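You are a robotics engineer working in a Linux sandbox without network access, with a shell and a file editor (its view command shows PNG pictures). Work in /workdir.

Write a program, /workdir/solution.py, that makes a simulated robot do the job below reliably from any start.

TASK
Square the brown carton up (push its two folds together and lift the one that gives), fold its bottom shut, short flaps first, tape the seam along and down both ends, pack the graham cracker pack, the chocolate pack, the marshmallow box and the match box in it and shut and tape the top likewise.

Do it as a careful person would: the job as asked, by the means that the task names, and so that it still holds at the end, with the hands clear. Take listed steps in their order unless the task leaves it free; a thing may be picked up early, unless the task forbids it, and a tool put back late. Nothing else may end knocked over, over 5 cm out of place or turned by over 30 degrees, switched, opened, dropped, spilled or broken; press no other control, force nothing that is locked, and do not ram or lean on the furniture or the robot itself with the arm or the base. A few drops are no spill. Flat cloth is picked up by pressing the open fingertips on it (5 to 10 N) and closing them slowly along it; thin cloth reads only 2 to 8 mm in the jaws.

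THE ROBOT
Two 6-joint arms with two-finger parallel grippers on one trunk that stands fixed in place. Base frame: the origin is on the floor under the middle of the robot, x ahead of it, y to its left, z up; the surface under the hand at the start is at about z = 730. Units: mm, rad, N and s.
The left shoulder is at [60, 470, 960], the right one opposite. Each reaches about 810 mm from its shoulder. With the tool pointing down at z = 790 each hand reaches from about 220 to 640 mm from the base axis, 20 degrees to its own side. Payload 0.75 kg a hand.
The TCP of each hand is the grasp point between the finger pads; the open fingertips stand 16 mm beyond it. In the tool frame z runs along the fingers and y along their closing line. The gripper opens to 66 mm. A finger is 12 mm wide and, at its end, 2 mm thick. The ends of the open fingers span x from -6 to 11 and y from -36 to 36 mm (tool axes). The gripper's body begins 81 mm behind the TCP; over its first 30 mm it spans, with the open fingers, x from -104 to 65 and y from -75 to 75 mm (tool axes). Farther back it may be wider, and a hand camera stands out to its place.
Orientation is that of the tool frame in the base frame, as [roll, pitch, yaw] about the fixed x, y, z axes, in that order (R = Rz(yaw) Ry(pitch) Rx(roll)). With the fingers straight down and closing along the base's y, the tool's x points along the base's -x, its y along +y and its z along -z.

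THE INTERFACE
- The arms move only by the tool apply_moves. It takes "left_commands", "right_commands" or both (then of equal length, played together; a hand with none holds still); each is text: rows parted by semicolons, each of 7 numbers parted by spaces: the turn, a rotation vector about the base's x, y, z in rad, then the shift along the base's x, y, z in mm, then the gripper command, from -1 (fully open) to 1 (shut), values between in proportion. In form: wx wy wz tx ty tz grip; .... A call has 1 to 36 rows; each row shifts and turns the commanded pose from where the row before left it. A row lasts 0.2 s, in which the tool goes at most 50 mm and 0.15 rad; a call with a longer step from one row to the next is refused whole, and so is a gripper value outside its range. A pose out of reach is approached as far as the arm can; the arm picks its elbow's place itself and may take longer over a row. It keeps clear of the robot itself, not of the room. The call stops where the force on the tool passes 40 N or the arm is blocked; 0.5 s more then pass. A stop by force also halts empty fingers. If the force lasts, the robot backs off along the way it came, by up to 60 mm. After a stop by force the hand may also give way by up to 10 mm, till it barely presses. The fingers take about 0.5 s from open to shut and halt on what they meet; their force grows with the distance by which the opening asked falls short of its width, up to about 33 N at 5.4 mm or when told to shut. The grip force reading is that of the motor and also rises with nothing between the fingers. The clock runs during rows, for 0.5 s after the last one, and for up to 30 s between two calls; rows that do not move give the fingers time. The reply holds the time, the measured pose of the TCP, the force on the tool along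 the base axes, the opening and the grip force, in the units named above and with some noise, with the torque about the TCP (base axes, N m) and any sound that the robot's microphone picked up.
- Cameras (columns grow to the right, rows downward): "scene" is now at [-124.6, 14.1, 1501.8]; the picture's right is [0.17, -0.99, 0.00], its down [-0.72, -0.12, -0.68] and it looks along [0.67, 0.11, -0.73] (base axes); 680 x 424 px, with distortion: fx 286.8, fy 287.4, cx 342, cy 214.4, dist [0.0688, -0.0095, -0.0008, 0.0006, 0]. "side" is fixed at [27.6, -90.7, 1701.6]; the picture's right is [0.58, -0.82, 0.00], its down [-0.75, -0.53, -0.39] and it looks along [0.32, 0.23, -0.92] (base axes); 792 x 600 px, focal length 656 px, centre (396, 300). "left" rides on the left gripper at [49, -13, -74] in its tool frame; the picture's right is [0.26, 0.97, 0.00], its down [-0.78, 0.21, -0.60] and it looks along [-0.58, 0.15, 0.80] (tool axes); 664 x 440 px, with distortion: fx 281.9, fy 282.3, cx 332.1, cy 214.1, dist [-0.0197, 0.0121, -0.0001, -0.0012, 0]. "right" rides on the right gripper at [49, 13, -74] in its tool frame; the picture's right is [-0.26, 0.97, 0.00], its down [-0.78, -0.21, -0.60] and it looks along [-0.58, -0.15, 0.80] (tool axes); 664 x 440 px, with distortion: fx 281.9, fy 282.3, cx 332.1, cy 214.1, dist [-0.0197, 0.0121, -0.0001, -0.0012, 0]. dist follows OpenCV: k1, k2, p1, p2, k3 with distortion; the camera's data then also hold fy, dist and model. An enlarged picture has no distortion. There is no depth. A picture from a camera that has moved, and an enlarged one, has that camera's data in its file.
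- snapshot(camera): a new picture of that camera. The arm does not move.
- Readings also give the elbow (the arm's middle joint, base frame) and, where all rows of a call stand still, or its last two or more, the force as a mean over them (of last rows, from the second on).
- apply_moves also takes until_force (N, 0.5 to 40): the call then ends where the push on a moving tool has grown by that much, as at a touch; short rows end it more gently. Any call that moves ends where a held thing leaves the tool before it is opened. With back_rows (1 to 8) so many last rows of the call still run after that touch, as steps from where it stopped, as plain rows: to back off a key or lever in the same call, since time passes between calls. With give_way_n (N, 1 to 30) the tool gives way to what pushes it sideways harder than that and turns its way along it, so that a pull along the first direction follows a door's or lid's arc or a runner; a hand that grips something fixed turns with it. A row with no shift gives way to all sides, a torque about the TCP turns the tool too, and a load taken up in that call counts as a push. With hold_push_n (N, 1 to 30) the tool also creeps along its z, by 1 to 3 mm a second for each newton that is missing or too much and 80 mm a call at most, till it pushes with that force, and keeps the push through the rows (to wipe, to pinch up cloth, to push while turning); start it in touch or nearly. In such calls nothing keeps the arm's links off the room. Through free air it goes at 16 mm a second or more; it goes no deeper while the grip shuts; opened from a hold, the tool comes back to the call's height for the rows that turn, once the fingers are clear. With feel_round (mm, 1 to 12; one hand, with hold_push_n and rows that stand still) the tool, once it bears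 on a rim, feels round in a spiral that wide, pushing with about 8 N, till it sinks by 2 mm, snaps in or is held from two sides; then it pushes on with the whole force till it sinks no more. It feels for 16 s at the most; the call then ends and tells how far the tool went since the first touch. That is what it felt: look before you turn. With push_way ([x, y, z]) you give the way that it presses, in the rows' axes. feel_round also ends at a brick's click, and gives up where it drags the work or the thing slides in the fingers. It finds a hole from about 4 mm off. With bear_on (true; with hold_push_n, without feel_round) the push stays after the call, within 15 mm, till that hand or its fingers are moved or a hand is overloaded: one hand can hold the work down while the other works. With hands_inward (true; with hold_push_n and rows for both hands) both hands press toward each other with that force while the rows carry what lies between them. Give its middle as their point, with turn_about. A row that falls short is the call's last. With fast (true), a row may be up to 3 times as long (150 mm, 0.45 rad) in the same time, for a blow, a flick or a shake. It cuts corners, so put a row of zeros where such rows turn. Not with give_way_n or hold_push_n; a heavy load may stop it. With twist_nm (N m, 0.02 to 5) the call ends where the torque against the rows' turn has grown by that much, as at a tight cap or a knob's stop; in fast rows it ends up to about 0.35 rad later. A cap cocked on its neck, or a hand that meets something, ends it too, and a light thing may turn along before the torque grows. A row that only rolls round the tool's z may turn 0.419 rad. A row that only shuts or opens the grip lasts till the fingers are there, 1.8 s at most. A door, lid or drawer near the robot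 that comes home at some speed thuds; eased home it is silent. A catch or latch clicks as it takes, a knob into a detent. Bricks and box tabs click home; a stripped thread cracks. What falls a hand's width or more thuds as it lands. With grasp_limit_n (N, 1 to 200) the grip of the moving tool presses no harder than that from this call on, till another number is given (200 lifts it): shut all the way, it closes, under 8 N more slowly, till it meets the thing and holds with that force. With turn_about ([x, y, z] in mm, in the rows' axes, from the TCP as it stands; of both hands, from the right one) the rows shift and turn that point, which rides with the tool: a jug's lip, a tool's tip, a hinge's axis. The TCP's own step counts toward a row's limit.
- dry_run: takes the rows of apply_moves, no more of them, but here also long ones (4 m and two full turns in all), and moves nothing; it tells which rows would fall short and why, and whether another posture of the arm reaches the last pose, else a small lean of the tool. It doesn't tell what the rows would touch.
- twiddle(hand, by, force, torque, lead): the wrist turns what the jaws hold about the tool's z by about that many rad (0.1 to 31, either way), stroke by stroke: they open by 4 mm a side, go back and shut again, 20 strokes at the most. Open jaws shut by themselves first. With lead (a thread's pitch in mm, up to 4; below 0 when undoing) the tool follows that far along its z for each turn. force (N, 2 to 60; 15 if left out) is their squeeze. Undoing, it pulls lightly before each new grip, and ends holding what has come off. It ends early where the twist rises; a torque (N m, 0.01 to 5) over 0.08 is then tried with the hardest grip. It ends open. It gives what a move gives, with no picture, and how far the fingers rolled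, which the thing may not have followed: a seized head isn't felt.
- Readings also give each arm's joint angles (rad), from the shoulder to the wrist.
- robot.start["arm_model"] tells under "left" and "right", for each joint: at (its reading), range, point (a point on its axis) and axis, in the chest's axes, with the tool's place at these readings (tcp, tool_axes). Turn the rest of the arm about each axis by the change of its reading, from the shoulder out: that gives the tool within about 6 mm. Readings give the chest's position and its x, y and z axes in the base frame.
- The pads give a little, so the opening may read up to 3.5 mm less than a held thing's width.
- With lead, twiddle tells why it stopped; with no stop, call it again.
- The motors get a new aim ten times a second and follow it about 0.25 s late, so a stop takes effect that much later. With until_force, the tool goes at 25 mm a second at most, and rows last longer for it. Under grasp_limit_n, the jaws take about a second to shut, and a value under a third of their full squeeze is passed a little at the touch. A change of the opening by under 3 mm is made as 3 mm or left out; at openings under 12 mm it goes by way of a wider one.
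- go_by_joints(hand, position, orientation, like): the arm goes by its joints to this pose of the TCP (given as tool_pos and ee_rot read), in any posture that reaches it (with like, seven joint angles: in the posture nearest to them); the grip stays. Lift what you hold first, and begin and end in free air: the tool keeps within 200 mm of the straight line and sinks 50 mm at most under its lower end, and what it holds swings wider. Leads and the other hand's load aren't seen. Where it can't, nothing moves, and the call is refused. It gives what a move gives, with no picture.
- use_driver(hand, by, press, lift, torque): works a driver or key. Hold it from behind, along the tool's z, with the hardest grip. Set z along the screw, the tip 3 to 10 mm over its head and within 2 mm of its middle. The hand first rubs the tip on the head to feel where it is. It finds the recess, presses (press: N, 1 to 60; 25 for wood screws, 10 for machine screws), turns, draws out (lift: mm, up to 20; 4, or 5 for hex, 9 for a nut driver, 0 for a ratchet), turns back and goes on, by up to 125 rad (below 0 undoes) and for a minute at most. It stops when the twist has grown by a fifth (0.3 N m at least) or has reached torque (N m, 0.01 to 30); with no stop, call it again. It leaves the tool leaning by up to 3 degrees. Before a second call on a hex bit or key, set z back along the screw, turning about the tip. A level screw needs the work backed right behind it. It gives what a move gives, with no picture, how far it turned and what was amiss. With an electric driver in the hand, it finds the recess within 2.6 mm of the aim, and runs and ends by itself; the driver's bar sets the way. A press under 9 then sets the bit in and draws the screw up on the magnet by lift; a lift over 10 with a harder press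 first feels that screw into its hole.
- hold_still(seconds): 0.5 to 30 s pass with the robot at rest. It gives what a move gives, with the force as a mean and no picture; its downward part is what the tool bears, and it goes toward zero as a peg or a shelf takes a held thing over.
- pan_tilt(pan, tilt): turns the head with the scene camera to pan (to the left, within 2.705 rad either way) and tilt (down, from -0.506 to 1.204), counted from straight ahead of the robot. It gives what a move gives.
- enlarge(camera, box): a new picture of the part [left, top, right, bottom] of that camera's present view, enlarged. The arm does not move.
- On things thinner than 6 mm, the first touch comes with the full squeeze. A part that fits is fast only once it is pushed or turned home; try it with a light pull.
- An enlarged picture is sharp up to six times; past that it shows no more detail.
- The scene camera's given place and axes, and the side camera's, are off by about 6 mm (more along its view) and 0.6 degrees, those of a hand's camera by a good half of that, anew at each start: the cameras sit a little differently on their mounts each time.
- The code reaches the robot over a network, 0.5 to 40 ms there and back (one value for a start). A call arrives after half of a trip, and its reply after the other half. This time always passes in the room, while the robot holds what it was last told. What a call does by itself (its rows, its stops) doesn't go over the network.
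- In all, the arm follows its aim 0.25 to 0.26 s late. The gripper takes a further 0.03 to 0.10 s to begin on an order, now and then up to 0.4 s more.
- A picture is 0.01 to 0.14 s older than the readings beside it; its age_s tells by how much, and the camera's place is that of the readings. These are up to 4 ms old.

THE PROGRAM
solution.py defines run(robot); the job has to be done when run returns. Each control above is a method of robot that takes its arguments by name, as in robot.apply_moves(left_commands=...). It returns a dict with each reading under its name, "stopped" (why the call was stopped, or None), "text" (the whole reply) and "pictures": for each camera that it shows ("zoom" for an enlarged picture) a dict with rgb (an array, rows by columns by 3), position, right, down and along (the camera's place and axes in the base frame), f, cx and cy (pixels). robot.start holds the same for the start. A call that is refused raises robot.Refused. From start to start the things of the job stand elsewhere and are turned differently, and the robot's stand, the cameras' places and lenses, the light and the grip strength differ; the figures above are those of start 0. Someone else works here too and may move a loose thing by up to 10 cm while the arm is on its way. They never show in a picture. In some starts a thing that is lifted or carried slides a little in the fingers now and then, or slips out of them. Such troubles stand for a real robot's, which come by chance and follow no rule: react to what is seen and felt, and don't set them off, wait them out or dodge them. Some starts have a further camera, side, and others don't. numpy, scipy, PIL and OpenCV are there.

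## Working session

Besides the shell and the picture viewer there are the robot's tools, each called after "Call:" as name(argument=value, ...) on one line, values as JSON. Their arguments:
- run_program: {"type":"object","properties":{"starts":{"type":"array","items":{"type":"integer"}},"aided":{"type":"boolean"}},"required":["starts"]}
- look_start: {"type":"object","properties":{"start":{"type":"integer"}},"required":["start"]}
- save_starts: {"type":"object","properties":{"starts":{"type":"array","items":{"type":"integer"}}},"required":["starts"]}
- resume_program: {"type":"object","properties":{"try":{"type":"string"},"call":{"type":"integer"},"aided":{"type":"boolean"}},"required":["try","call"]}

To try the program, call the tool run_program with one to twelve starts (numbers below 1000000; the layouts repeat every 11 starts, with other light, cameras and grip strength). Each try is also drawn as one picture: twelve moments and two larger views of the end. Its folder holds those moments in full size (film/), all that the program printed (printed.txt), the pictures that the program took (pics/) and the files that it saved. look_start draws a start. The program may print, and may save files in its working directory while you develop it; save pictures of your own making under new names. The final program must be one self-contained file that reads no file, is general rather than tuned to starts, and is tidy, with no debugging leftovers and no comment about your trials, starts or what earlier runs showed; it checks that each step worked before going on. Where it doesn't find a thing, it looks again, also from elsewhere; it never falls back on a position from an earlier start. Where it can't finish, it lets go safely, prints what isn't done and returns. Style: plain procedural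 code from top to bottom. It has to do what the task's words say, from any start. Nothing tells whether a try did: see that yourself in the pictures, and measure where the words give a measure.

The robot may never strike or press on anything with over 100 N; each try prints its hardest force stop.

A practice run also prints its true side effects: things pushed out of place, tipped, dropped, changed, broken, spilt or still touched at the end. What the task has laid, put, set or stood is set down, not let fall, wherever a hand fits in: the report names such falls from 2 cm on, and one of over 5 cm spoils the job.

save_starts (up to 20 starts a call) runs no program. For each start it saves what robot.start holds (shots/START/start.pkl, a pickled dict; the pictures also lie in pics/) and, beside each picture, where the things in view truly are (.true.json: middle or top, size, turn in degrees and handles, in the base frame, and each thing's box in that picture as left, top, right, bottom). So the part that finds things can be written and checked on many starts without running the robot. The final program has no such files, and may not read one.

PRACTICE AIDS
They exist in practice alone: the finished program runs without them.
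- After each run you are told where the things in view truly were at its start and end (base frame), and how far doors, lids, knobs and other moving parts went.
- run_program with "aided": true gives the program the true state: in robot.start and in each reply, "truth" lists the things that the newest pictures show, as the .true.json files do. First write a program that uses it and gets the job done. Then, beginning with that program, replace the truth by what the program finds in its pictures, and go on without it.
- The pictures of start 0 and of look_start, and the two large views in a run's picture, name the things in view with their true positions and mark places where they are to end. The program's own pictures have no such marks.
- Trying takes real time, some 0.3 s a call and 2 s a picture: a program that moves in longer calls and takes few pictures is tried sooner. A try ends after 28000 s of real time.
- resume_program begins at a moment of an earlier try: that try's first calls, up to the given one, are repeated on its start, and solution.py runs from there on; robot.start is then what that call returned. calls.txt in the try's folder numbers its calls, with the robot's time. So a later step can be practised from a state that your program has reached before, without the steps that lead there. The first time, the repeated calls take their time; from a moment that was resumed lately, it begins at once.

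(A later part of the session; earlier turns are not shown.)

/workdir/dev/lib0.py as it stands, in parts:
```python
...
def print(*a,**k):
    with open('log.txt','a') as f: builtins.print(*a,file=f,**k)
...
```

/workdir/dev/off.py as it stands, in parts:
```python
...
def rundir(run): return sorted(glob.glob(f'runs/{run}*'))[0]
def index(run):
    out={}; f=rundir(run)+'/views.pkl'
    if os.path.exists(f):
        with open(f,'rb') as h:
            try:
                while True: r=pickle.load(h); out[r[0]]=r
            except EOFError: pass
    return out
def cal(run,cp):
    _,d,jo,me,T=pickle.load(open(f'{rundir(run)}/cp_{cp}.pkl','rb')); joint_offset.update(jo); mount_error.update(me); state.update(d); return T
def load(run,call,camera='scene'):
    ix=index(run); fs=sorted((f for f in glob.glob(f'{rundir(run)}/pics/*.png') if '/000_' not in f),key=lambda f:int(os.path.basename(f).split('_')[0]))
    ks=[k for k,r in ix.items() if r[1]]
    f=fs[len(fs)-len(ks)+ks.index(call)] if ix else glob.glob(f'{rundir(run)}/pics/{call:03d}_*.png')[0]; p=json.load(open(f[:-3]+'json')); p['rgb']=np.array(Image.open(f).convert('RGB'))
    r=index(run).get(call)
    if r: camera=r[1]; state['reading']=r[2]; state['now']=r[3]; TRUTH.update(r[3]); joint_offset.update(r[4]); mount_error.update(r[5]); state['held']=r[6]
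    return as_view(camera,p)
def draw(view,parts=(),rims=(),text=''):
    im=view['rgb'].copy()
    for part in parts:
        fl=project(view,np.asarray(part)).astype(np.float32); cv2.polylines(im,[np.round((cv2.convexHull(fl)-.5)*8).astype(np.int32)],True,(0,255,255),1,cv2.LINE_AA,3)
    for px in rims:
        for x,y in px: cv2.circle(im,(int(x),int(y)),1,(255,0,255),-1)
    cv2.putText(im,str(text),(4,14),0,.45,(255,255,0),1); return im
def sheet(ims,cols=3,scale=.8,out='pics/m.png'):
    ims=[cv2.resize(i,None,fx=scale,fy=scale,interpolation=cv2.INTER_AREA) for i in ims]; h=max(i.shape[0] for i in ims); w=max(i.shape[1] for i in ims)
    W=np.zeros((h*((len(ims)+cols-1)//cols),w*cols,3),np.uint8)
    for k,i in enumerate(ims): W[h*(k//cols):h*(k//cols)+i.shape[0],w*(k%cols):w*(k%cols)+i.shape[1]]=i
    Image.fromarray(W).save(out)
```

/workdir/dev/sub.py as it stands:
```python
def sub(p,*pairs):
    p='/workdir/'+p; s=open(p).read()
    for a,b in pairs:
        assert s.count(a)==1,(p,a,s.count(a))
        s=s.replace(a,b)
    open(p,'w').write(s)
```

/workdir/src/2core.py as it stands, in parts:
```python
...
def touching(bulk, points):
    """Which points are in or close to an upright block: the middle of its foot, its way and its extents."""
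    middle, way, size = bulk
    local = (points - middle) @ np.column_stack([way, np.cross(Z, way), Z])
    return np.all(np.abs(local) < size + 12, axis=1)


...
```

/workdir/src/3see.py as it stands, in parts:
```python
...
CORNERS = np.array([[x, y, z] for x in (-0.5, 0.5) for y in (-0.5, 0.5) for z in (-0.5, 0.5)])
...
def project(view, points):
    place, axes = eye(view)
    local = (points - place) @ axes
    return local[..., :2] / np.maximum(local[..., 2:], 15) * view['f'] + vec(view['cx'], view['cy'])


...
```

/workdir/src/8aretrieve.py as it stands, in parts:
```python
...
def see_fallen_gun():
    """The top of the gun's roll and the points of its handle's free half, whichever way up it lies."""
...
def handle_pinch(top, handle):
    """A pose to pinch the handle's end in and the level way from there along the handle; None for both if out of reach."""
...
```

```bash
cd /workdir; cat src/8btape.py src/8erun.py src/9dev.py; cat src/4survey.py
```

```text
# ---------------------------------------------------------------- taping

END = LENGTH / 2 + BOARD
GUN_AT_HAND = vec(510, -425, -40)


def gun_attitude(yaw, pitch, roll=90):
    return turn(Z, yaw) @ turn(Y, pitch) @ turn(X, roll)


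def wielding(roller, attitude):
    """The right hand's pose that puts the gun's roller at a place."""
    place, R = state['held']
    return roller + attitude @ (place - ROLLER), attitude @ R


def rolling(along, height, pitch, aside=0):
    """The right hand's pose with the roller at a place along the seam, and at a height above the shut flaps."""
    return wielding(on_box(along, aside + state['track'], 2 + height), gun_attitude(state['box'][2], pitch))


def on_nose(pose):
    """Poses that roll the gun up from lying at a pose till it leans on its roller, and carry it to the carton's side."""
    poses = []
    for part in np.linspace(0, 1, 11):
        attitude = gun_attitude(pose[2], 48 * part ** 0.7, 70 * part ** 1.5)
        height = ROLLER[2] * abs(attitude[2, 2]) + 12 * np.hypot(*attitude[2, :2])
        poses.append(wielding(placed(np.r_[ROLLER[:2], height], pose), attitude))
    beside = on_box(END + 25, -180, 2 + UPENDED - state['rim'])
    return poses + [wielding(vec(530, -380, TABLE + 55), gun_attitude(-12, 48, 70)), wielding(beside, gun_attitude(-8, 50, 80))]


def lift_gun(pose):
    pose = take('right', GUN, pose, WORK_GRIP, 22, FULL_SQUEEZE)
    note('   gun', pose, tr('tape gun'))
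    over = rolling(END + 15, max(40, UPENDED - state['rim']), 80, -80)
    need(go('right', on_nose(pose) + [over], step=15), 'the tape gun slipped')


def lay_gun():
    p, R = aim('right')
    state.update(held=WORK_GRIP, track=0)
    roller = p + R @ state['held'][1].T @ (ROLLER - state['held'][0])
    poses = on_nose(GUN_AT_HAND)
    if 15 < gap('right') < 30:
        last = np.argmin([np.linalg.norm(place - p) + 200 * np.linalg.norm(attitude - R) for place, attitude in poses])
        if roller[1] > -320:
            go('right', raised((p, R), max(0, on_box(0, 0, 25)[2] - roller[2])))
            last = -1
        go('right', poses[last::-1], step=15)
    withdraw('right')


def sight_gun():
    """Hold the gun over the far end, and see where the carton stands; returns how far the gun has swung in the fingers."""
    need(any(go('right', rolling(END + out, 40, 80), step=12) for out in (5, 15)), 'the tape gun does not come up')
    settle('right', within=2)
    p, R = tip_pose('right')
    view = scene_view(p - 110 * Z, 400)
    band = np.array([[[x, -40, z] for x in range(30, 130, 5)] for z in (-3, 0, 9, 13, 45, 49, 58, 61)], float)

    def match(grip):
        hue, saturation, _ = sample(view, 'hsv', p + (band - grip[0]) @ grip[1] @ R.T).T
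        rows = (saturation * (np.abs(hue - 30) < 15)).mean(axis=0)
        return rows[2:6].mean() - rows[[0, 1, 6, 7]].mean()

    swings = np.arange(-14, 14.1, 0.25)
    grips = [(WORK_GRIP[0], turn(Y, swung) @ WORK_GRIP[1]) for swung in swings]
    scores = np.convolve([match(grip) for grip in grips], np.ones(7) / 7, 'same')
    note('   swung', swings[np.argmax(scores)], 'score', round(100 * scores.max()))
    need(scores.max() > 0.15 and gap('right') > 15, 'the tape gun is not in the hand as it should be')
    state['held'] = grips[np.argmax(scores)]
    find_box()
    gunlog('sighted', False)
    return swings[np.argmax(scores)]


def hold_box(along):
    """Press the carton down with the left hand, behind or before its middle."""
    lean, skew = (42, 40) if along < 0 else (55, 80)
    travel('left', holding_down(along, 70, 0, lean, skew))
    go('left', holding_down(along, 5, 0, lean, skew))
    go('left', holding_down(along, -22, 0, lean, skew), step=6)
    rep('   holding', 'left')


def release_box():
    if not parked('left'):
        shift('left', 70 * Z)
        park('left')


def press_roller(poses, twist):
    """Go through poses till the tape is heard to take or the gun bears a twist; returns the number of the last one."""
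    rips = state['rips']
    for k, pose in enumerate(poses):
        need(go('right', pose, step=4), 'the tape gun ran into something')
        if state['rips'] > rips or state['reading']['right_ft_torque'] @ box_axes()[1] / twist > 1:
            break
    gunlog('press %d' % k, False)
    return k


def tape_far_end(more):
    go('right', [rolling(END + 24, 25, 85), rolling(END + 22, -52, 85)], step=8)
    settle('right', within=2)
    depth = 4 * press_roller([rolling(END - 4 * k, -52, 85) for k in range(11)], -0.7) + 4 + more
    go('right', [rolling(END - depth, height, 85) for height in (-52, -4)], step=4)
    gunlog('up')
    go('right', [rolling(END + 20, -8, 80), rolling(END + 20, 25, 76)], step=8)


def tape_top(more):
    """Roll along the seam; returns how much higher than expected the hand is when the roller bears on the flaps."""
    def at(along, height):
        return rolling(along, height, 72.5 + along / 15)

    rips = state['rips']
    go('right', at(END - 22, 26), step=8)
    settle('right', within=1.5)
    need(creep({'right': -Z}, 36, give=6, step=3), 'the roller does not find the carton')
    level = 22 + (aim('right')[0] - at(END - 22, 26)[0])[2]
    height = level + 1 - more
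    gunlog('down %.0f' % height, False)
    go('right', [at(END - 13, height), at(END - 75, height)], step=4)
    gunlog('top')
    state['tacked'] |= state['rips'] > rips
    need(state['tacked'], 'the tape does not take on the flaps')
    release_box()
    find_box()
    go('right', at(-END - 3, height + 2), step=4)
    gunlog('top')
    go('right', at(-END - 3, 25), step=8)
    return level


def tape_near_end(more, level):
    pitch, onward = (22, 6) if state['rim'] == UPENDED else (26, 3)

    def at(depth, height):
        return rolling(-END - 12 + depth, level + height + 0.9 * depth, pitch)

    go('right', [rolling(-END - 30, 25, 45), rolling(-END - 30, 0, pitch)], step=8)
    hold_box(30)
    go('right', rolling(-END - 22, level - 14, pitch), step=4)
    settle('right', within=2)
    depth = 3 * press_roller([at(3 * k, -14) for k in range(10)], 1.1) + onward + more
    go('right', [at(depth, -14), at(depth, -50)], step=4)
    gunlog('down')
    go('right', [rolling(-END - 30, level - 45, pitch + 3), rolling(-END - 30, 0, 35)], step=6)
    go('right', [rolling(-END - 30, 60, 45), rolling(-END - 30, 60, 60, -120)], step=12)


def bare(view, places):
    """Whether a stretch of the seam is no redder than the card beside it; places are given along it and above the shut flaps."""
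    points = np.array([[[on_box(along, middle + aside, 2 + height) for aside in range(-9, 10, 2)] for along, height in places]
                       for middle in (-40, 0, 40)])
    colours = np.log(10. + sample(view, 'rgb', points))
    right, seam, left = np.median(colours[..., 0] - colours[..., 1], axis=2)
    contrast = seam - np.maximum(left, right)
    note('   tape', np.round(100 * contrast).astype(int))
    return bool(np.any(np.convolve(contrast < 0.022, np.ones(3), 'valid') == 3))


def untaped():
    """Which of the far end, the top and the near end still lack tape."""
    find_box()
    view = scene_view(on_box(-20, 0, 0), 450)
    top = bare(view, [(along, 0) for along in np.arange(-END + 5, END - 4, 4)])
    near = bare(view, [(-END, -depth) for depth in range(6, 56, 4)])
    view = view_from('right', [on_box(END + 100, aside, 110) for aside in (-80, -110, -140)], on_box(END, 0, -30))
    need(view, 'the far end cannot be seen')
    return bare(view, [(END, -depth) for depth in range(6, 56, 4)]), top, near


def lay_strip(pose, more, track, slant):
    """Take the gun from where it lies, and run it up the far end, along the seam and down the near end.

    It goes `more` mm deeper and `track` mm to the left: on the far end `slant` mm more so, on the near end that much less."""
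    state.update(held=WORK_GRIP, track=track)
    try:
        lift_gun(pose)
        go('left', holding_down(-45, -22), step=6)
        # Pressed on an end, the gun gives sideways, and the more so the more it sags in the fingers.
        slant += 3.5 - 1.1 * np.clip(sight_gun(), -5, 2)
        state['track'] = track + slant
        tape_far_end(more / 2)
        state['track'] = track
        sight_gun()
        level = tape_top(more)
        state['track'] = track - slant
        tape_near_end(more, np.clip(level, -7, 6))
        release_box()
    finally:
        lay_gun()


def tape_seam():
    for way in ((0, 0, 0), (2, 0, 6), (3, 6, 0), (3, -6, 0), (5, 0, 11), (6, 0, 0), (4, 0, -7)):
        pose = bring_gun(GUN_AT_HAND)
        try:
            if state['tacked']:
                release_box()
                find_box()
                hold_box(-45)
            lay_strip(pose, *way)
            need(not any(untaped()), 'a part of the seam is bare')
            return
        except Trouble as trouble:
            note('   TROUBLE', repr(trouble), where(trouble)); dlook(w=900, tag='trouble')
            print('Taping again, as %s.' % trouble)
    raise Trouble('the tape does not take all along the seam')


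# ---------------------------------------------------------------- the job

def tidy_up():
    withdraw(*HANDS)
    if 'gun home' in state:
        bring_gun(state['gun home'])


def run(robot):
    job = [('taking stock', survey), ('making room', make_room), ('squaring the carton up', lambda: insist(square)),
           ('standing it up', lambda: insist(stand_up)), ('folding the bottom shut', lambda: insist(fold_flaps)),
           ('taping the bottom', tape_seam), ('turning it over', turn_over), ('packing it', pack),
           ('folding the top shut', lambda: insist(fold_flaps)), ('taping the top', tape_seam)]
    begin(robot)
    try:
        while job:
            job[0][1]()
            del job[0]
        print('The carton is packed, shut and taped.')
    except (Trouble, robot.Refused) as trouble:
        print('Stopped, as %s. Not done: %s.' % (trouble, ', '.join(name for name, _ in job)))
    try:
        tidy_up()
    except (Trouble, robot.Refused) as trouble:
        print('Not done: putting the tape gun back, as %s.' % trouble)


# ---- dev only
import builtins, pickle, time, base64, traceback, zlib
np.set_printoptions(precision=1, suppress=True, linewidth=220)
TRUTH={}; CALLS=[0]; HEARD=[]
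def note(*a):
    with open('log.txt','a') as f: builtins.print(*[round(float(x),1) if isinstance(x,(float,np.floating)) else x for x in a],file=f)
class Counting:
    def __init__(s,r): s.r=r; s.start=r.start; s.Refused=r.Refused
    def __getattr__(s,n):
        def f(**k):
            CALLS[0]+=1; r=getattr(s.r,n)(**k)
            if r.get('pictures'):
                state['now']={t['name']:t for t in r.get('truth',[])}; TRUTH.update(state['now'])
                rd={k:v for k,v in state['reading'].items() if k not in('pictures','text','truth')}
                with open('views.pkl','ab') as f: pickle.dump((CALLS[0],k.get('camera'),rd,state['now'],dict(joint_offset),dict(mount_error),state.get('held')),f)
            for l in r.get('text','').split('\n'):
                if l.startswith('heard'): HEARD.append(l[7:40])
            return r
        return f
def where(e): return ' < '.join(f'{f.name}:{f.lineno}' for f in traceback.extract_tb(e.__traceback__)[:0:-1])
def rep(tag='',*hands):
    note(tag,*[f"{h[0]} tip{tip(h)} err{tip(h)-aim(h)[0]} F{np.round(force(h))} gap{gap(h):.1f}" for h in hands or HANDS],*HEARD); HEARD.clear()
def qs(*hands): note('  q',*[np.round(joints(h),2).tolist() for h in hands or HANDS])
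def brief(tag=''):
    o=[]
    for n,t in state.get('now',{}).items():
        n=n.replace('brown carton','')
        if n=='': o.append(f"C{[int(v) for v in t['centre']]} yaw{t['yaw']:g} tilt{t['tilt']:g}")
        elif 'now' in t and (abs(t['now'])>2 or 'wall' in n) and 'back wall' not in n and not ('right wall' in n and 'brown carton left wall' in state['now']): o.append(f"{''.join(w[0] for w in n.split())}={t['now']:.0f}")
    note('   T',tag,' '.join(o),*HEARD); HEARD.clear()
def tr(name):
    t=next((t for n,t in TRUTH.items() if name in n and ('centre' in t or 'top' in t)),None); return t and (t.get('centre',t.get('top')),t.get('yaw'),t.get('tilt'))
def true_tube():
    t=TRUTH.get('brown carton'); w=state.get('now',{}).get('brown carton left wall') or state.get('now',{}).get('brown carton right wall')
    return t and np.r_[placed(-115*X,(*t['centre'][:2],t['yaw']))[:2],t['yaw'],w['now'] if w else -1,t['tilt']]
def true_box():
    t=state.get('now',{}).get('brown carton inside') or next(({'top':list(np.round(placed(-81.7*Y*np.sign((turn(Z,c['yaw'])@Y)@(vec(*c['centre'])-placed(0*Z,state['box']))),(*c['centre'][:2],c['yaw'])))),'yaw':c['yaw']} for c in [state.get('now',{}).get('brown carton')] if c and 'box' in state),None); f=[(''.join(w[0] for w in n.split()[2:]),round(x['now'])) for n,x in state.get('now',{}).items() if 'now' in x and (abs(x['now'])>2 and 'flap' in n or n.endswith('left wall') or n.endswith('right wall'))]
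    return t and f"{np.array(t['top'][:2])} {(t['yaw']+90)%180-90:.0f} "+' '.join(f'{a}={b}' for a,b in sorted(f))
def true_gun():
    t=next((t for n,t in state.get('now',{}).items() if n.endswith('tape gun') and 'handles' in t),None)
    if not t: return None
    G0=tip_pose('right')[1]@state['held'][1].T; c=vec(*t['centre']); d=vec(*t['handles'][0])-c
    def res(v):
        G=rotation(v)@G0
        return np.r_[G@vec(-94,-18,0)-d,1.0*(np.degrees(np.arccos(G[2,2]))-t['tilt']),np.hypot(*G[:2,0])*(np.degrees(wrap(np.arctan2(G[1,0],G[0,0])-np.radians(t['yaw'])))),v*2]
    G=rotation(least_squares(res,np.zeros(3)).x)@G0
    return c+G@(ROLLER-29*Z),G
def gunlog(tag,look=True):
    if look: state['robot'].snapshot(camera='scene')
    g=true_gun() if look else None; s,w=box_axes(); p,R=tip_pose('right'); G=R@state['held'][1].T; ro=p+G@(ROLLER-state['held'][0])
    B=on_box(0,0,2)
    f=lambda r,G:'%.0f %.0f %.0f p%.0f'%((r-B)@s,(r-B)@w,(r-B)[2],np.degrees(np.arctan2(-G[2,0],G[:,0]@s)))
    note('   ',tag,'read',f(ro,G),'true',g and f(*g),'tq %.2f'%(state['reading']['right_ft_torque']@w),'gap',gap('right'),*HEARD); HEARD.clear()
def dlook(P=(400,-60,830),w=700,tag=''):
    v=scene_view(vec(*P),w); brief(tag); return v
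def checkpoint(name):
    d={k:v for k,v in state.items() if k not in('robot','reading','scene','now','view')}
    if 'scene' in state: d['scene']=dict(state['scene'],hsv=None,rgb=np.zeros(state['scene']['rgb'].shape[:2],bool))
    pickle.dump((CALLS[0],d,joint_offset,mount_error,TRUTH),open(f'cp_{name}.pkl','wb'))
def run(robot):
    robot=Counting(robot); TRUTH.update({t['name']:t for t in robot.start.get('truth',[])})
    if RESUME:
        CALLS[0],d,jo,me,T=pickle.loads(zlib.decompress(base64.b64decode(RESUME))); state.update(d,robot=robot,reading=robot.start); state.setdefault('rips',0); state.setdefault('track',0); state.setdefault('edge',230); isinstance(state.get('long'),dict) and state.update(long=(lambda a:90 if a>60 else -56 if a<-30 else 0)(state['long']['left']),short=87*(state['long']['left']>60)); joint_offset.update(jo); mount_error.update(me); TRUTH.update(T)
    else: begin(robot)
    try:
        for name in STEPS:
            t=time.time(); note('==',name,'call',CALLS[0],'t',state['reading']['t']); eval(name if '(' in name else name+'()'); checkpoint(''.join(c for c in name.replace('insist','') if c.isalnum() or c=='_')+'2'*('(*' in name))
        note('== end call',CALLS[0],'t',state['reading']['t'])
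    except Exception as e:
        note('FAILED',repr(e),' < '.join(f'{f.name}:{f.lineno}' for f in traceback.extract_tb(e.__traceback__)[:0:-1]))
        try: dlook(w=900,tag='failed')
        except Exception: pass
    if BYE: robot.pan_tilt(pan=2.6,tilt=-0.4)
def LOOK(): rep('   mv'); dlook((400,-60,850),700)
def gun_truth():
    for n,t in state.get('now',{}).items():
        if n.endswith('tape gun') and 'handles' in t: return t['centre'],t['yaw'],t['tilt'],t['handles'][0]


# ---------------------------------------------------------------- taking stock

PARKED = {'left': (vec(260, 520, 1050), DOWN), 'right': (vec(260, -520, 1050), DOWN)}
LENS = {'left': vec(49, -13, -74), 'right': vec(49, 13, -74)}
GAZE = {'left': vec(-0.40, 0.10, 0.91), 'right': vec(-0.40, -0.10, 0.91)}
SIDE = {'left': 1, 'right': -1}
PACK_SQUEEZE, FULL_SQUEEZE = 12, 200


def parked(hand):
    return np.linalg.norm(aim(hand)[0] - PARKED[hand][0]) < 15


def park(*hands):
    for hand in hands:
        if not parked(hand):
            travel(hand, PARKED[hand])


def withdraw(*hands):
    """Let go, and take hands up and away."""
    jaws(**dict.fromkeys(hands, 66), grasp_limit_n=FULL_SQUEEZE)
    for hand in hands:
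        p, R = aim(hand)
        ways = ({hand: [(p + way, R)]} for way in (70 * Z, 70 * unit(Z - R[:, 2]), -70 * R[:, 2], 20 * Z))
        if not parked(hand):
            play(next(filter(None, (plan(way, 12) for way in ways)), {hand: [state[hand]['q']]}))
    park(*hands)


def insist(step, *arguments):
    """Do a step that begins with a new look; after trouble, get clear and begin it anew."""
    for _ in range(3):
        try:
            return step(*arguments)
        except Trouble as trouble:
            note('   TROUBLE', repr(trouble), where(trouble)); dlook(w=900, tag='trouble')
            print('Trying again, as %s.' % trouble)
            withdraw(*HANDS)
    return step(*arguments)


def viewpoint(hand, place, target, roll):
    """The fingertip pose that puts a hand's camera at a place, with a target in the free part of its picture."""
    R = frame(target - place, Y) @ turn(Z, roll) @ frame(GAZE[hand], Y).T
    return place + R @ (TIP * Z - LENS[hand]), R


def view_from(hand, places, target):
    """Take a parked hand's camera to one of these places for a picture of a target; None if it gets to none."""
    poses = [viewpoint(hand, place, target, roll) for place in places for roll in range(0, 360, 30)]
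    poses = [pose for pose in poses if ease(hand, pose) > 0 and clear(hand, [posture(hand, pose)])]
    if not poses:
        return None
    travel(hand, max(poses, key=lambda pose: min(ease(hand, pose), 0.25)))
    view = hand_view(hand)
    park(hand)
    return view


def looks(point, width):
    """Views of a place, as they are asked for: from the head, close and wide, then from the hands that are free."""
    yield scene_view(point, width)
    yield scene_view(point, 1.5 * width)
    for hand in sorted(filter(parked, HANDS), key=lambda hand: -SIDE[hand] * point[1]):
        view = view_from(hand, [vec(x, point[1] + SIDE[hand] * y, 1100) for x in (380, 300) for y in (60, 160)], point)
        if view:
            yield view


def find_flat():
    """The flat carton's pose: the middle of its left fold, and the yaw of the way to the right one."""
    for view in looks(vec(400, -60, TABLE), 900):
        for middle, long, short, yaw in blobs(view, 'card', 8, fill=7, least=19):
            if 340 < long < 440 and 170 < short < 310:
                yaw = yaw % 180 - 180
                guess = np.r_[middle - 195 * (turn(Z, yaw) @ X)[:2], yaw]
                pose, _, count = fit_outlines([(view, 0, *rim(view, ('card',)))], lambda pose: [placed(lying(2), pose)], guess, (20, 20, 5))
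                if count > 50:
                    return pose, view
    raise Trouble('the flat carton is not in sight')


def survey():
    """Look at the flat carton from many postures, to learn where the hands and the cameras truly are."""
    jaws(66, 66)
    park(*HANDS)
    state['robot'].pan_tilt(pan=-0.04, tilt=0.9)
    state['scene'] = as_view('scene', state['robot'].snapshot(camera='scene')['pictures']['scene'])
    for _ in range(3):
        flat, overview = find_flat()
        middle, views = placed(195 * X, flat), [overview]
        for hand in HANDS:
            places = [vec(x, SIDE[hand] * y, z) for x, y, z in ((250, 0, 1020), (300, 170, 1040), (460, 120, 1060), (390, -40, 1080))]
            poses = [viewpoint(hand, place, middle, roll) for place in places for roll in range(0, 360, 45)]
            options = [q for q in (posture(hand, pose) for pose in poses) if q is not None and clear(hand, [q])]
            chosen = options[:1]
            while len(chosen) < 10:
                chosen.append(max(options, key=lambda q: min(np.abs((q - c) * vec(2, 2, 2, 2, 2, 1)).sum() for c in chosen)))
            while chosen:
                chosen.sort(key=lambda q: -np.abs(q - state[hand]['q']).max())
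                way = blend(state[hand]['q'], chosen.pop())
                if clear(hand, way) and play({hand: way}):
                    views.append(hand_view(hand))
            park(hand)
        if np.abs(find_flat()[0] - flat).max() < 6:
            break
    count = calibrate(views, flat)
    note('calibrated', len(views), count, 'offsets', np.degrees(np.r_[joint_offset['left'], joint_offset['right']]), 'scene', mount_error['scene'][:3], np.degrees(mount_error['scene'][3:]))
    for hand in HANDS:
        state[hand]['q'] = state[hand]['q'] + joint_offset[hand]
    need(count > 40 * len(views), 'the cameras do not agree about the carton')
    state['edge'] = np.median(PLAN[0, table_top(overview)[np.abs(PLAN[:, 0, 1] + 60) < 200].argmax(axis=1), 0])
    note('edge', state['edge'])
```

```bash
cd /workdir; cat dev/off.py; cat dev/sub.py; ls runs/109_start0 runs/109_start0/pics | head -80; tail -5 runs/109_start0/log.txt | cut -c1-250
```

```text
# offline access to the pictures of runs
import glob,json,pickle,os,sys,numpy as np
from PIL import Image
os.chdir('/workdir')
exec(''.join(open(f).read() for f in sorted(glob.glob('src/*.py'))))
def note(*a): print(*[round(float(x),1) if isinstance(x,(float,np.floating)) else x for x in a])
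def rundir(run): return sorted(glob.glob(f'runs/{run}*'))[0]
def index(run):
    out={}; f=rundir(run)+'/views.pkl'
    if os.path.exists(f):
        with open(f,'rb') as h:
            try:
                while True: r=pickle.load(h); out[r[0]]=r
            except EOFError: pass
    return out
def cal(run,cp):
    _,d,jo,me,T=pickle.load(open(f'{rundir(run)}/cp_{cp}.pkl','rb')); joint_offset.update(jo); mount_error.update(me); state.update(d); return T
def load(run,call,camera='scene'):
    ix=index(run); fs=sorted((f for f in glob.glob(f'{rundir(run)}/pics/*.png') if '/000_' not in f),key=lambda f:int(os.path.basename(f).split('_')[0]))
    ks=[k for k,r in ix.items() if r[1]]
    f=fs[len(fs)-len(ks)+ks.index(call)] if ix else glob.glob(f'{rundir(run)}/pics/{call:03d}_*.png')[0]; p=json.load(open(f[:-3]+'json')); p['rgb']=np.array(Image.open(f).convert('RGB'))
    r=index(run).get(call)
    if r: camera=r[1]; state['reading']=r[2]; state['now']=r[3]; TRUTH.update(r[3]); joint_offset.update(r[4]); mount_error.update(r[5]); state['held']=r[6]
    return as_view(camera,p)
def draw(view,parts=(),rims=(),text=''):
    im=view['rgb'].copy()
    for part in parts:
        fl=project(view,np.asarray(part)).astype(np.float32); cv2.polylines(im,[np.round((cv2.convexHull(fl)-.5)*8).astype(np.int32)],True,(0,255,255),1,cv2.LINE_AA,3)
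    for px in rims:
        for x,y in px: cv2.circle(im,(int(x),int(y)),1,(255,0,255),-1)
    cv2.putText(im,str(text),(4,14),0,.45,(255,255,0),1); return im
def sheet(ims,cols=3,scale=.8,out='pics/m.png'):
    ims=[cv2.resize(i,None,fx=scale,fy=scale,interpolation=cv2.INTER_AREA) for i in ims]; h=max(i.shape[0] for i in ims); w=max(i.shape[1] for i in ims)
    W=np.zeros((h*((len(ims)+cols-1)//cols),w*cols,3),np.uint8)
    for k,i in enumerate(ims): W[h*(k//cols):h*(k//cols)+i.shape[0],w*(k%cols):w*(k%cols)+i.shape[1]]=i
    Image.fromarray(W).save(out)
def sub(p,*pairs):
    p='/workdir/'+p; s=open(p).read()
    for a,b in pairs:
        assert s.count(a)==1,(p,a,s.count(a))
        s=s.replace(a,b)
    open(p,'w').write(s)
runs/109_start0:
calls.txt
cp_DROP.pkl
cp_PRETEND.pkl
cp_survey.pkl
film
film.png
log.txt
pics
printed.txt
solution.py
views.pkl

runs/109_start0/pics:
000_left.json
000_left.png
000_right.json
000_right.png
000_scene.json
000_scene.png
000_side.json
000_side.png
008_scene.json
008_scene.png
009_zoom.json
009_zoom.png
011_zoom.json
011_zoom.png
014_zoom.json
014_zoom.png
016_zoom.json
016_zoom.png
019_zoom.json
019_zoom.png
021_zoom.json
021_zoom.png
024_zoom.json
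024_zoom.png
026_zoom.json
026_zoom.png
029_zoom.json
029_zoom.png
035_zoom.json
035_zoom.png
038_zoom.json
038_zoom.png
044_zoom.json
044_zoom.png
046_zoom.json
046_zoom.png
049_zoom.json
049_zoom.png
051_zoom.json
051_zoom.png
054_zoom.json
054_zoom.png
056_zoom.json
056_zoom.png
060_zoom.json
060_zoom.png
063_zoom.json
063_zoom.png
065_zoom.json
065_zoom.png
068_zoom.json
068_zoom.png
070_zoom.json
070_zoom.png
071_zoom.json
071_zoom.png
075_zoom.json
075_zoom.png
083_zoom.json
083_zoom.png
110_zoom.json
110_zoom.png
111_zoom.json
111_zoom.png
117_zoom.json
117_zoom.png
== BACK call 142 t 240.8
   locate scene red [ 623.1 -280.8  104.3] [0.5 0.5 0.3] 391 [83.  1.  0.]
   TROUBLE Trouble('a pose is out of reach') need:126 < travel:418 < take:862 < shove_gun:892 < <lambda>:1486
FAILED ValueError('operands could not be broadcast together with shapes (200,4485) (200,3) ') carved:1405 < <genexpr>:1416 < see_fallen_gun:1416 < retrieve_gun:1462 < bring_gun:1488 < BACK:2026 < <module>:1
   T failed C[386, -32, 732] yaw-94 tilt0 thud, thud
```

```bash
cd /workdir; python3 - <<'E'
import sys; sys.path.insert(0,'dev')
from sub import sub
sub('src/2core.py',("return np.all(np.abs(local) < size + 12, axis=1)","return np.all(np.abs(local) < size + 12, axis=-1)"))
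sub('dev/off.py',("def rundir(run): return sorted(glob.glob(f'runs/{run}*'))[0]","def rundir(run): return f'runs/{run}' if os.path.isdir(f'runs/{run}') else sorted(glob.glob(f'runs/{run}*'))[0]"))
E
cat > /tmp/v1.py <<'E'
exec(open('/workdir/dev/off.py').read())
import re
ims=[]
for d in sorted(glob.glob('runs/109_*'),key=lambda s:int(s.split('start')[1])):
    r=d[5:]; L=open(d+'/log.txt').read()
    for row,call in re.findall(r'DROP at row (\d+).*?REST .*?call (\d+)',L,re.S):
        cal(r,'DROP'); v=load(r,int(call)); ims.append(draw(v,text=f'{r} row {row} call {call}'))
sheet(ims,3,.8)
E
python3 -W ignore /tmp/v1.py
```

```text
(no output)
```

View /workdir/pics/m.png

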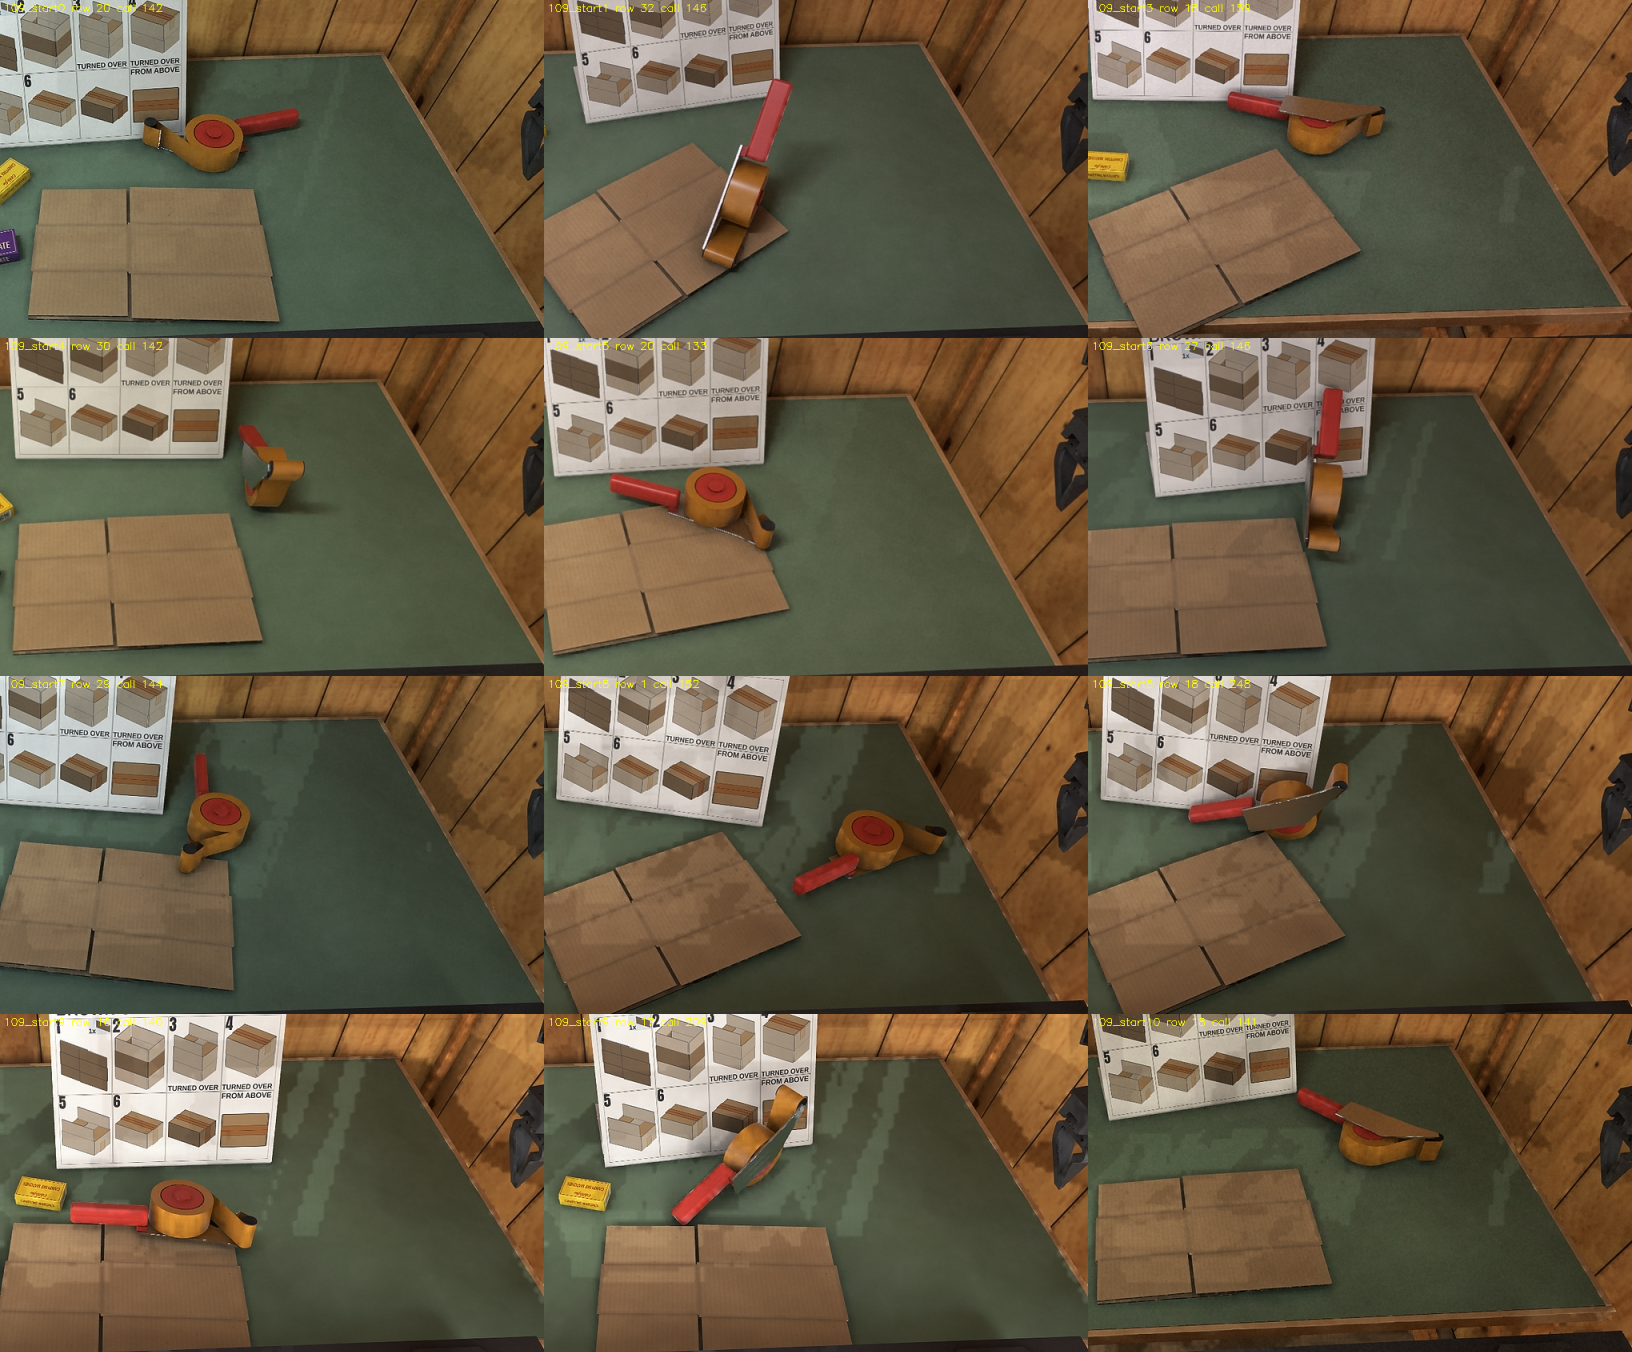

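```bash
cd /workdir; cat > /tmp/v2.py <<'E'
exec(open('/workdir/dev/off.py').read())
import re,time
ims=[]
for d in sorted(glob.glob('runs/109_*'),key=lambda s:int(s.split('start')[1])):
    r=d[5:]; ix=index(r); ks=[k for k,x in ix.items() if x[1]]
    cal(r,'DROP')
    ks=ks[:-1]
    k0=max(i for i,k in enumerate(ks) if ix[k][1]=='scene')
    vs=[load(r,k) for k in ks[k0:]]
    print(r,[(k,ix[k][1]) for k in ks[k0:]])
    base=[v for v in vs[:3]]; extra=vs[3:]
    it=iter(extra)
    looks=lambda *a:[None]+base
    view_from=lambda *a:next(it,None)
    t=time.time()
    try:
        top,handle=see_fallen_gun()
    except Trouble as e: print(e); continue
    pinch,way=handle_pinch(top,handle)
    print('   ',round(time.time()-t,1),'pinch',pinch and (pinch[0],pinch[1][:,2]*100),way)
    for v in (vs[0],vs[-3] if len(vs)>3 else vs[-1]):
        ims.append(draw(v,parts=[[top+2*c for c in CORNERS]]+([[pinch[0]+6*c for c in CORNERS]] if pinch else []),rims=[project(v,handle[::5])] if len(handle) else [],text=r))
sheet(ims,4,.62)
E
python3 -W ignore /tmp/v2.py
```

```text
109_start0 [(147, 'scene'), (149, 'right'), (152, 'right'), (155, 'right'), (158, 'right')]
   fallen 6 top [ 612.3 -254.3  808. ] 8303 handle 1535 call 0 ([621.0, -286.0, 759.0], 102.0, 0, [657.0, -374.0, 759.0])
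    1.8 pinch (array([ 672. , -395.6,  740.3]), array([ 20.3, -16.1, -96.6])) [-0.8  0.6  0. ]
109_start1 [(154, 'scene'), (156, 'right'), (159, 'right'), (162, 'right'), (165, 'right')]
   fallen 6 top [ 503.9 -213.   856. ] 1730 handle 1061 call 0 ([474.0, -208.0, 825.0], 152.0, 91, [519.0, -233.0, 905.0])
    1.6 pinch None [-0.9 -0.3  0. ]
109_start3 [(167, 'scene'), (169, 'right'), (172, 'right'), (175, 'right'), (178, 'right')]
   fallen 6 top [ 632. -289.  808.] 3965 handle 1389 call 0 ([693.0, -256.0, 757.0], -111.0, 175, [743.0, -175.0, 751.0])
    1.5 pinch None [-0.4 -0.9 -0. ]
109_start4 [(150, 'scene'), (152, 'right'), (155, 'right'), (158, 'right'), (161, 'right')]
   fallen 6 top [ 584.  -346.5  850. ] 5495 handle 1559 call 0 ([625.0, -341.0, 779.0], 176.0, 90, [718.0, -347.0, 762.0])
    1.5 pinch None [-1.   0.1  0. ]
109_start5 [(139, 'scene'), (141, 'right'), (144, 'right'), (147, 'right'), (150, 'right')]
   fallen 6 top [ 552.7 -166.2  826. ] 8674 handle 1109 call 0 ([568.0, -123.0, 769.0], -110.0, 2, [584.0, -29.0, 772.0])
    1.5 pinch None [-0.3 -0.9 -0. ]
109_start6 [(154, 'scene'), (156, 'right'), (159, 'right'), (162, 'right'), (165, 'right')]
   fallen 6 top [ 548.8 -282.8  826. ] 4867 handle 393 call 0 ([577.0, -278.0, 807.0], 169.0, 90, [653.0, -293.0, 863.0])
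    1.7 pinch (array([ 650.7, -292.4,  833.2]), array([ 25.5,   4.5, -96.6])) [-1.  -0.2 -0. ]
109_start7 [(149, 'scene'), (151, 'right'), (154, 'right'), (157, 'right'), (160, 'right')]
   fallen 6 top [ 586.6 -256.3  826. ] 9220 handle 1668 call 0 ([630.0, -250.0, 762.0], 173.0, 3, [725.0, -244.0, 758.0])
    1.6 pinch None [-1.  0. -0.]
109_start8 [(256, 'scene'), (258, 'right'), (261, 'right'), (264, 'right'), (267, 'right')]
   fallen 6 top [ 603.7 -221.8  850. ] 7041 handle 1742 call 0 ([617.0, -184.0, 779.0], -103.0, 90, [637.0, -93.0, 762.0])
    1.6 pinch None [-0.2 -1.  -0. ]
109_start9 [(217, 'scene'), (219, 'right'), (222, 'right'), (225, 'right'), (228, 'right')]
   fallen 6 top [ 597.  -225.6  856. ] 3620 handle 772 call 0 ([565.0, -210.0, 779.0], -53.0, 90, [508.0, -135.0, 762.0])
    1.6 pinch None [-0.5 -0.8 -0. ]
109_start10 [(149, 'scene'), (151, 'right'), (154, 'right'), (157, 'right'), (160, 'right')]
   fallen 6 top [ 642.4 -395.7  796. ] 3763 handle 978 call 0 ([697.0, -393.0, 758.0], -139.0, 174, [779.0, -346.0, 751.0])
    1.6 pinch None [-0.8 -0.6 -0. ]
```

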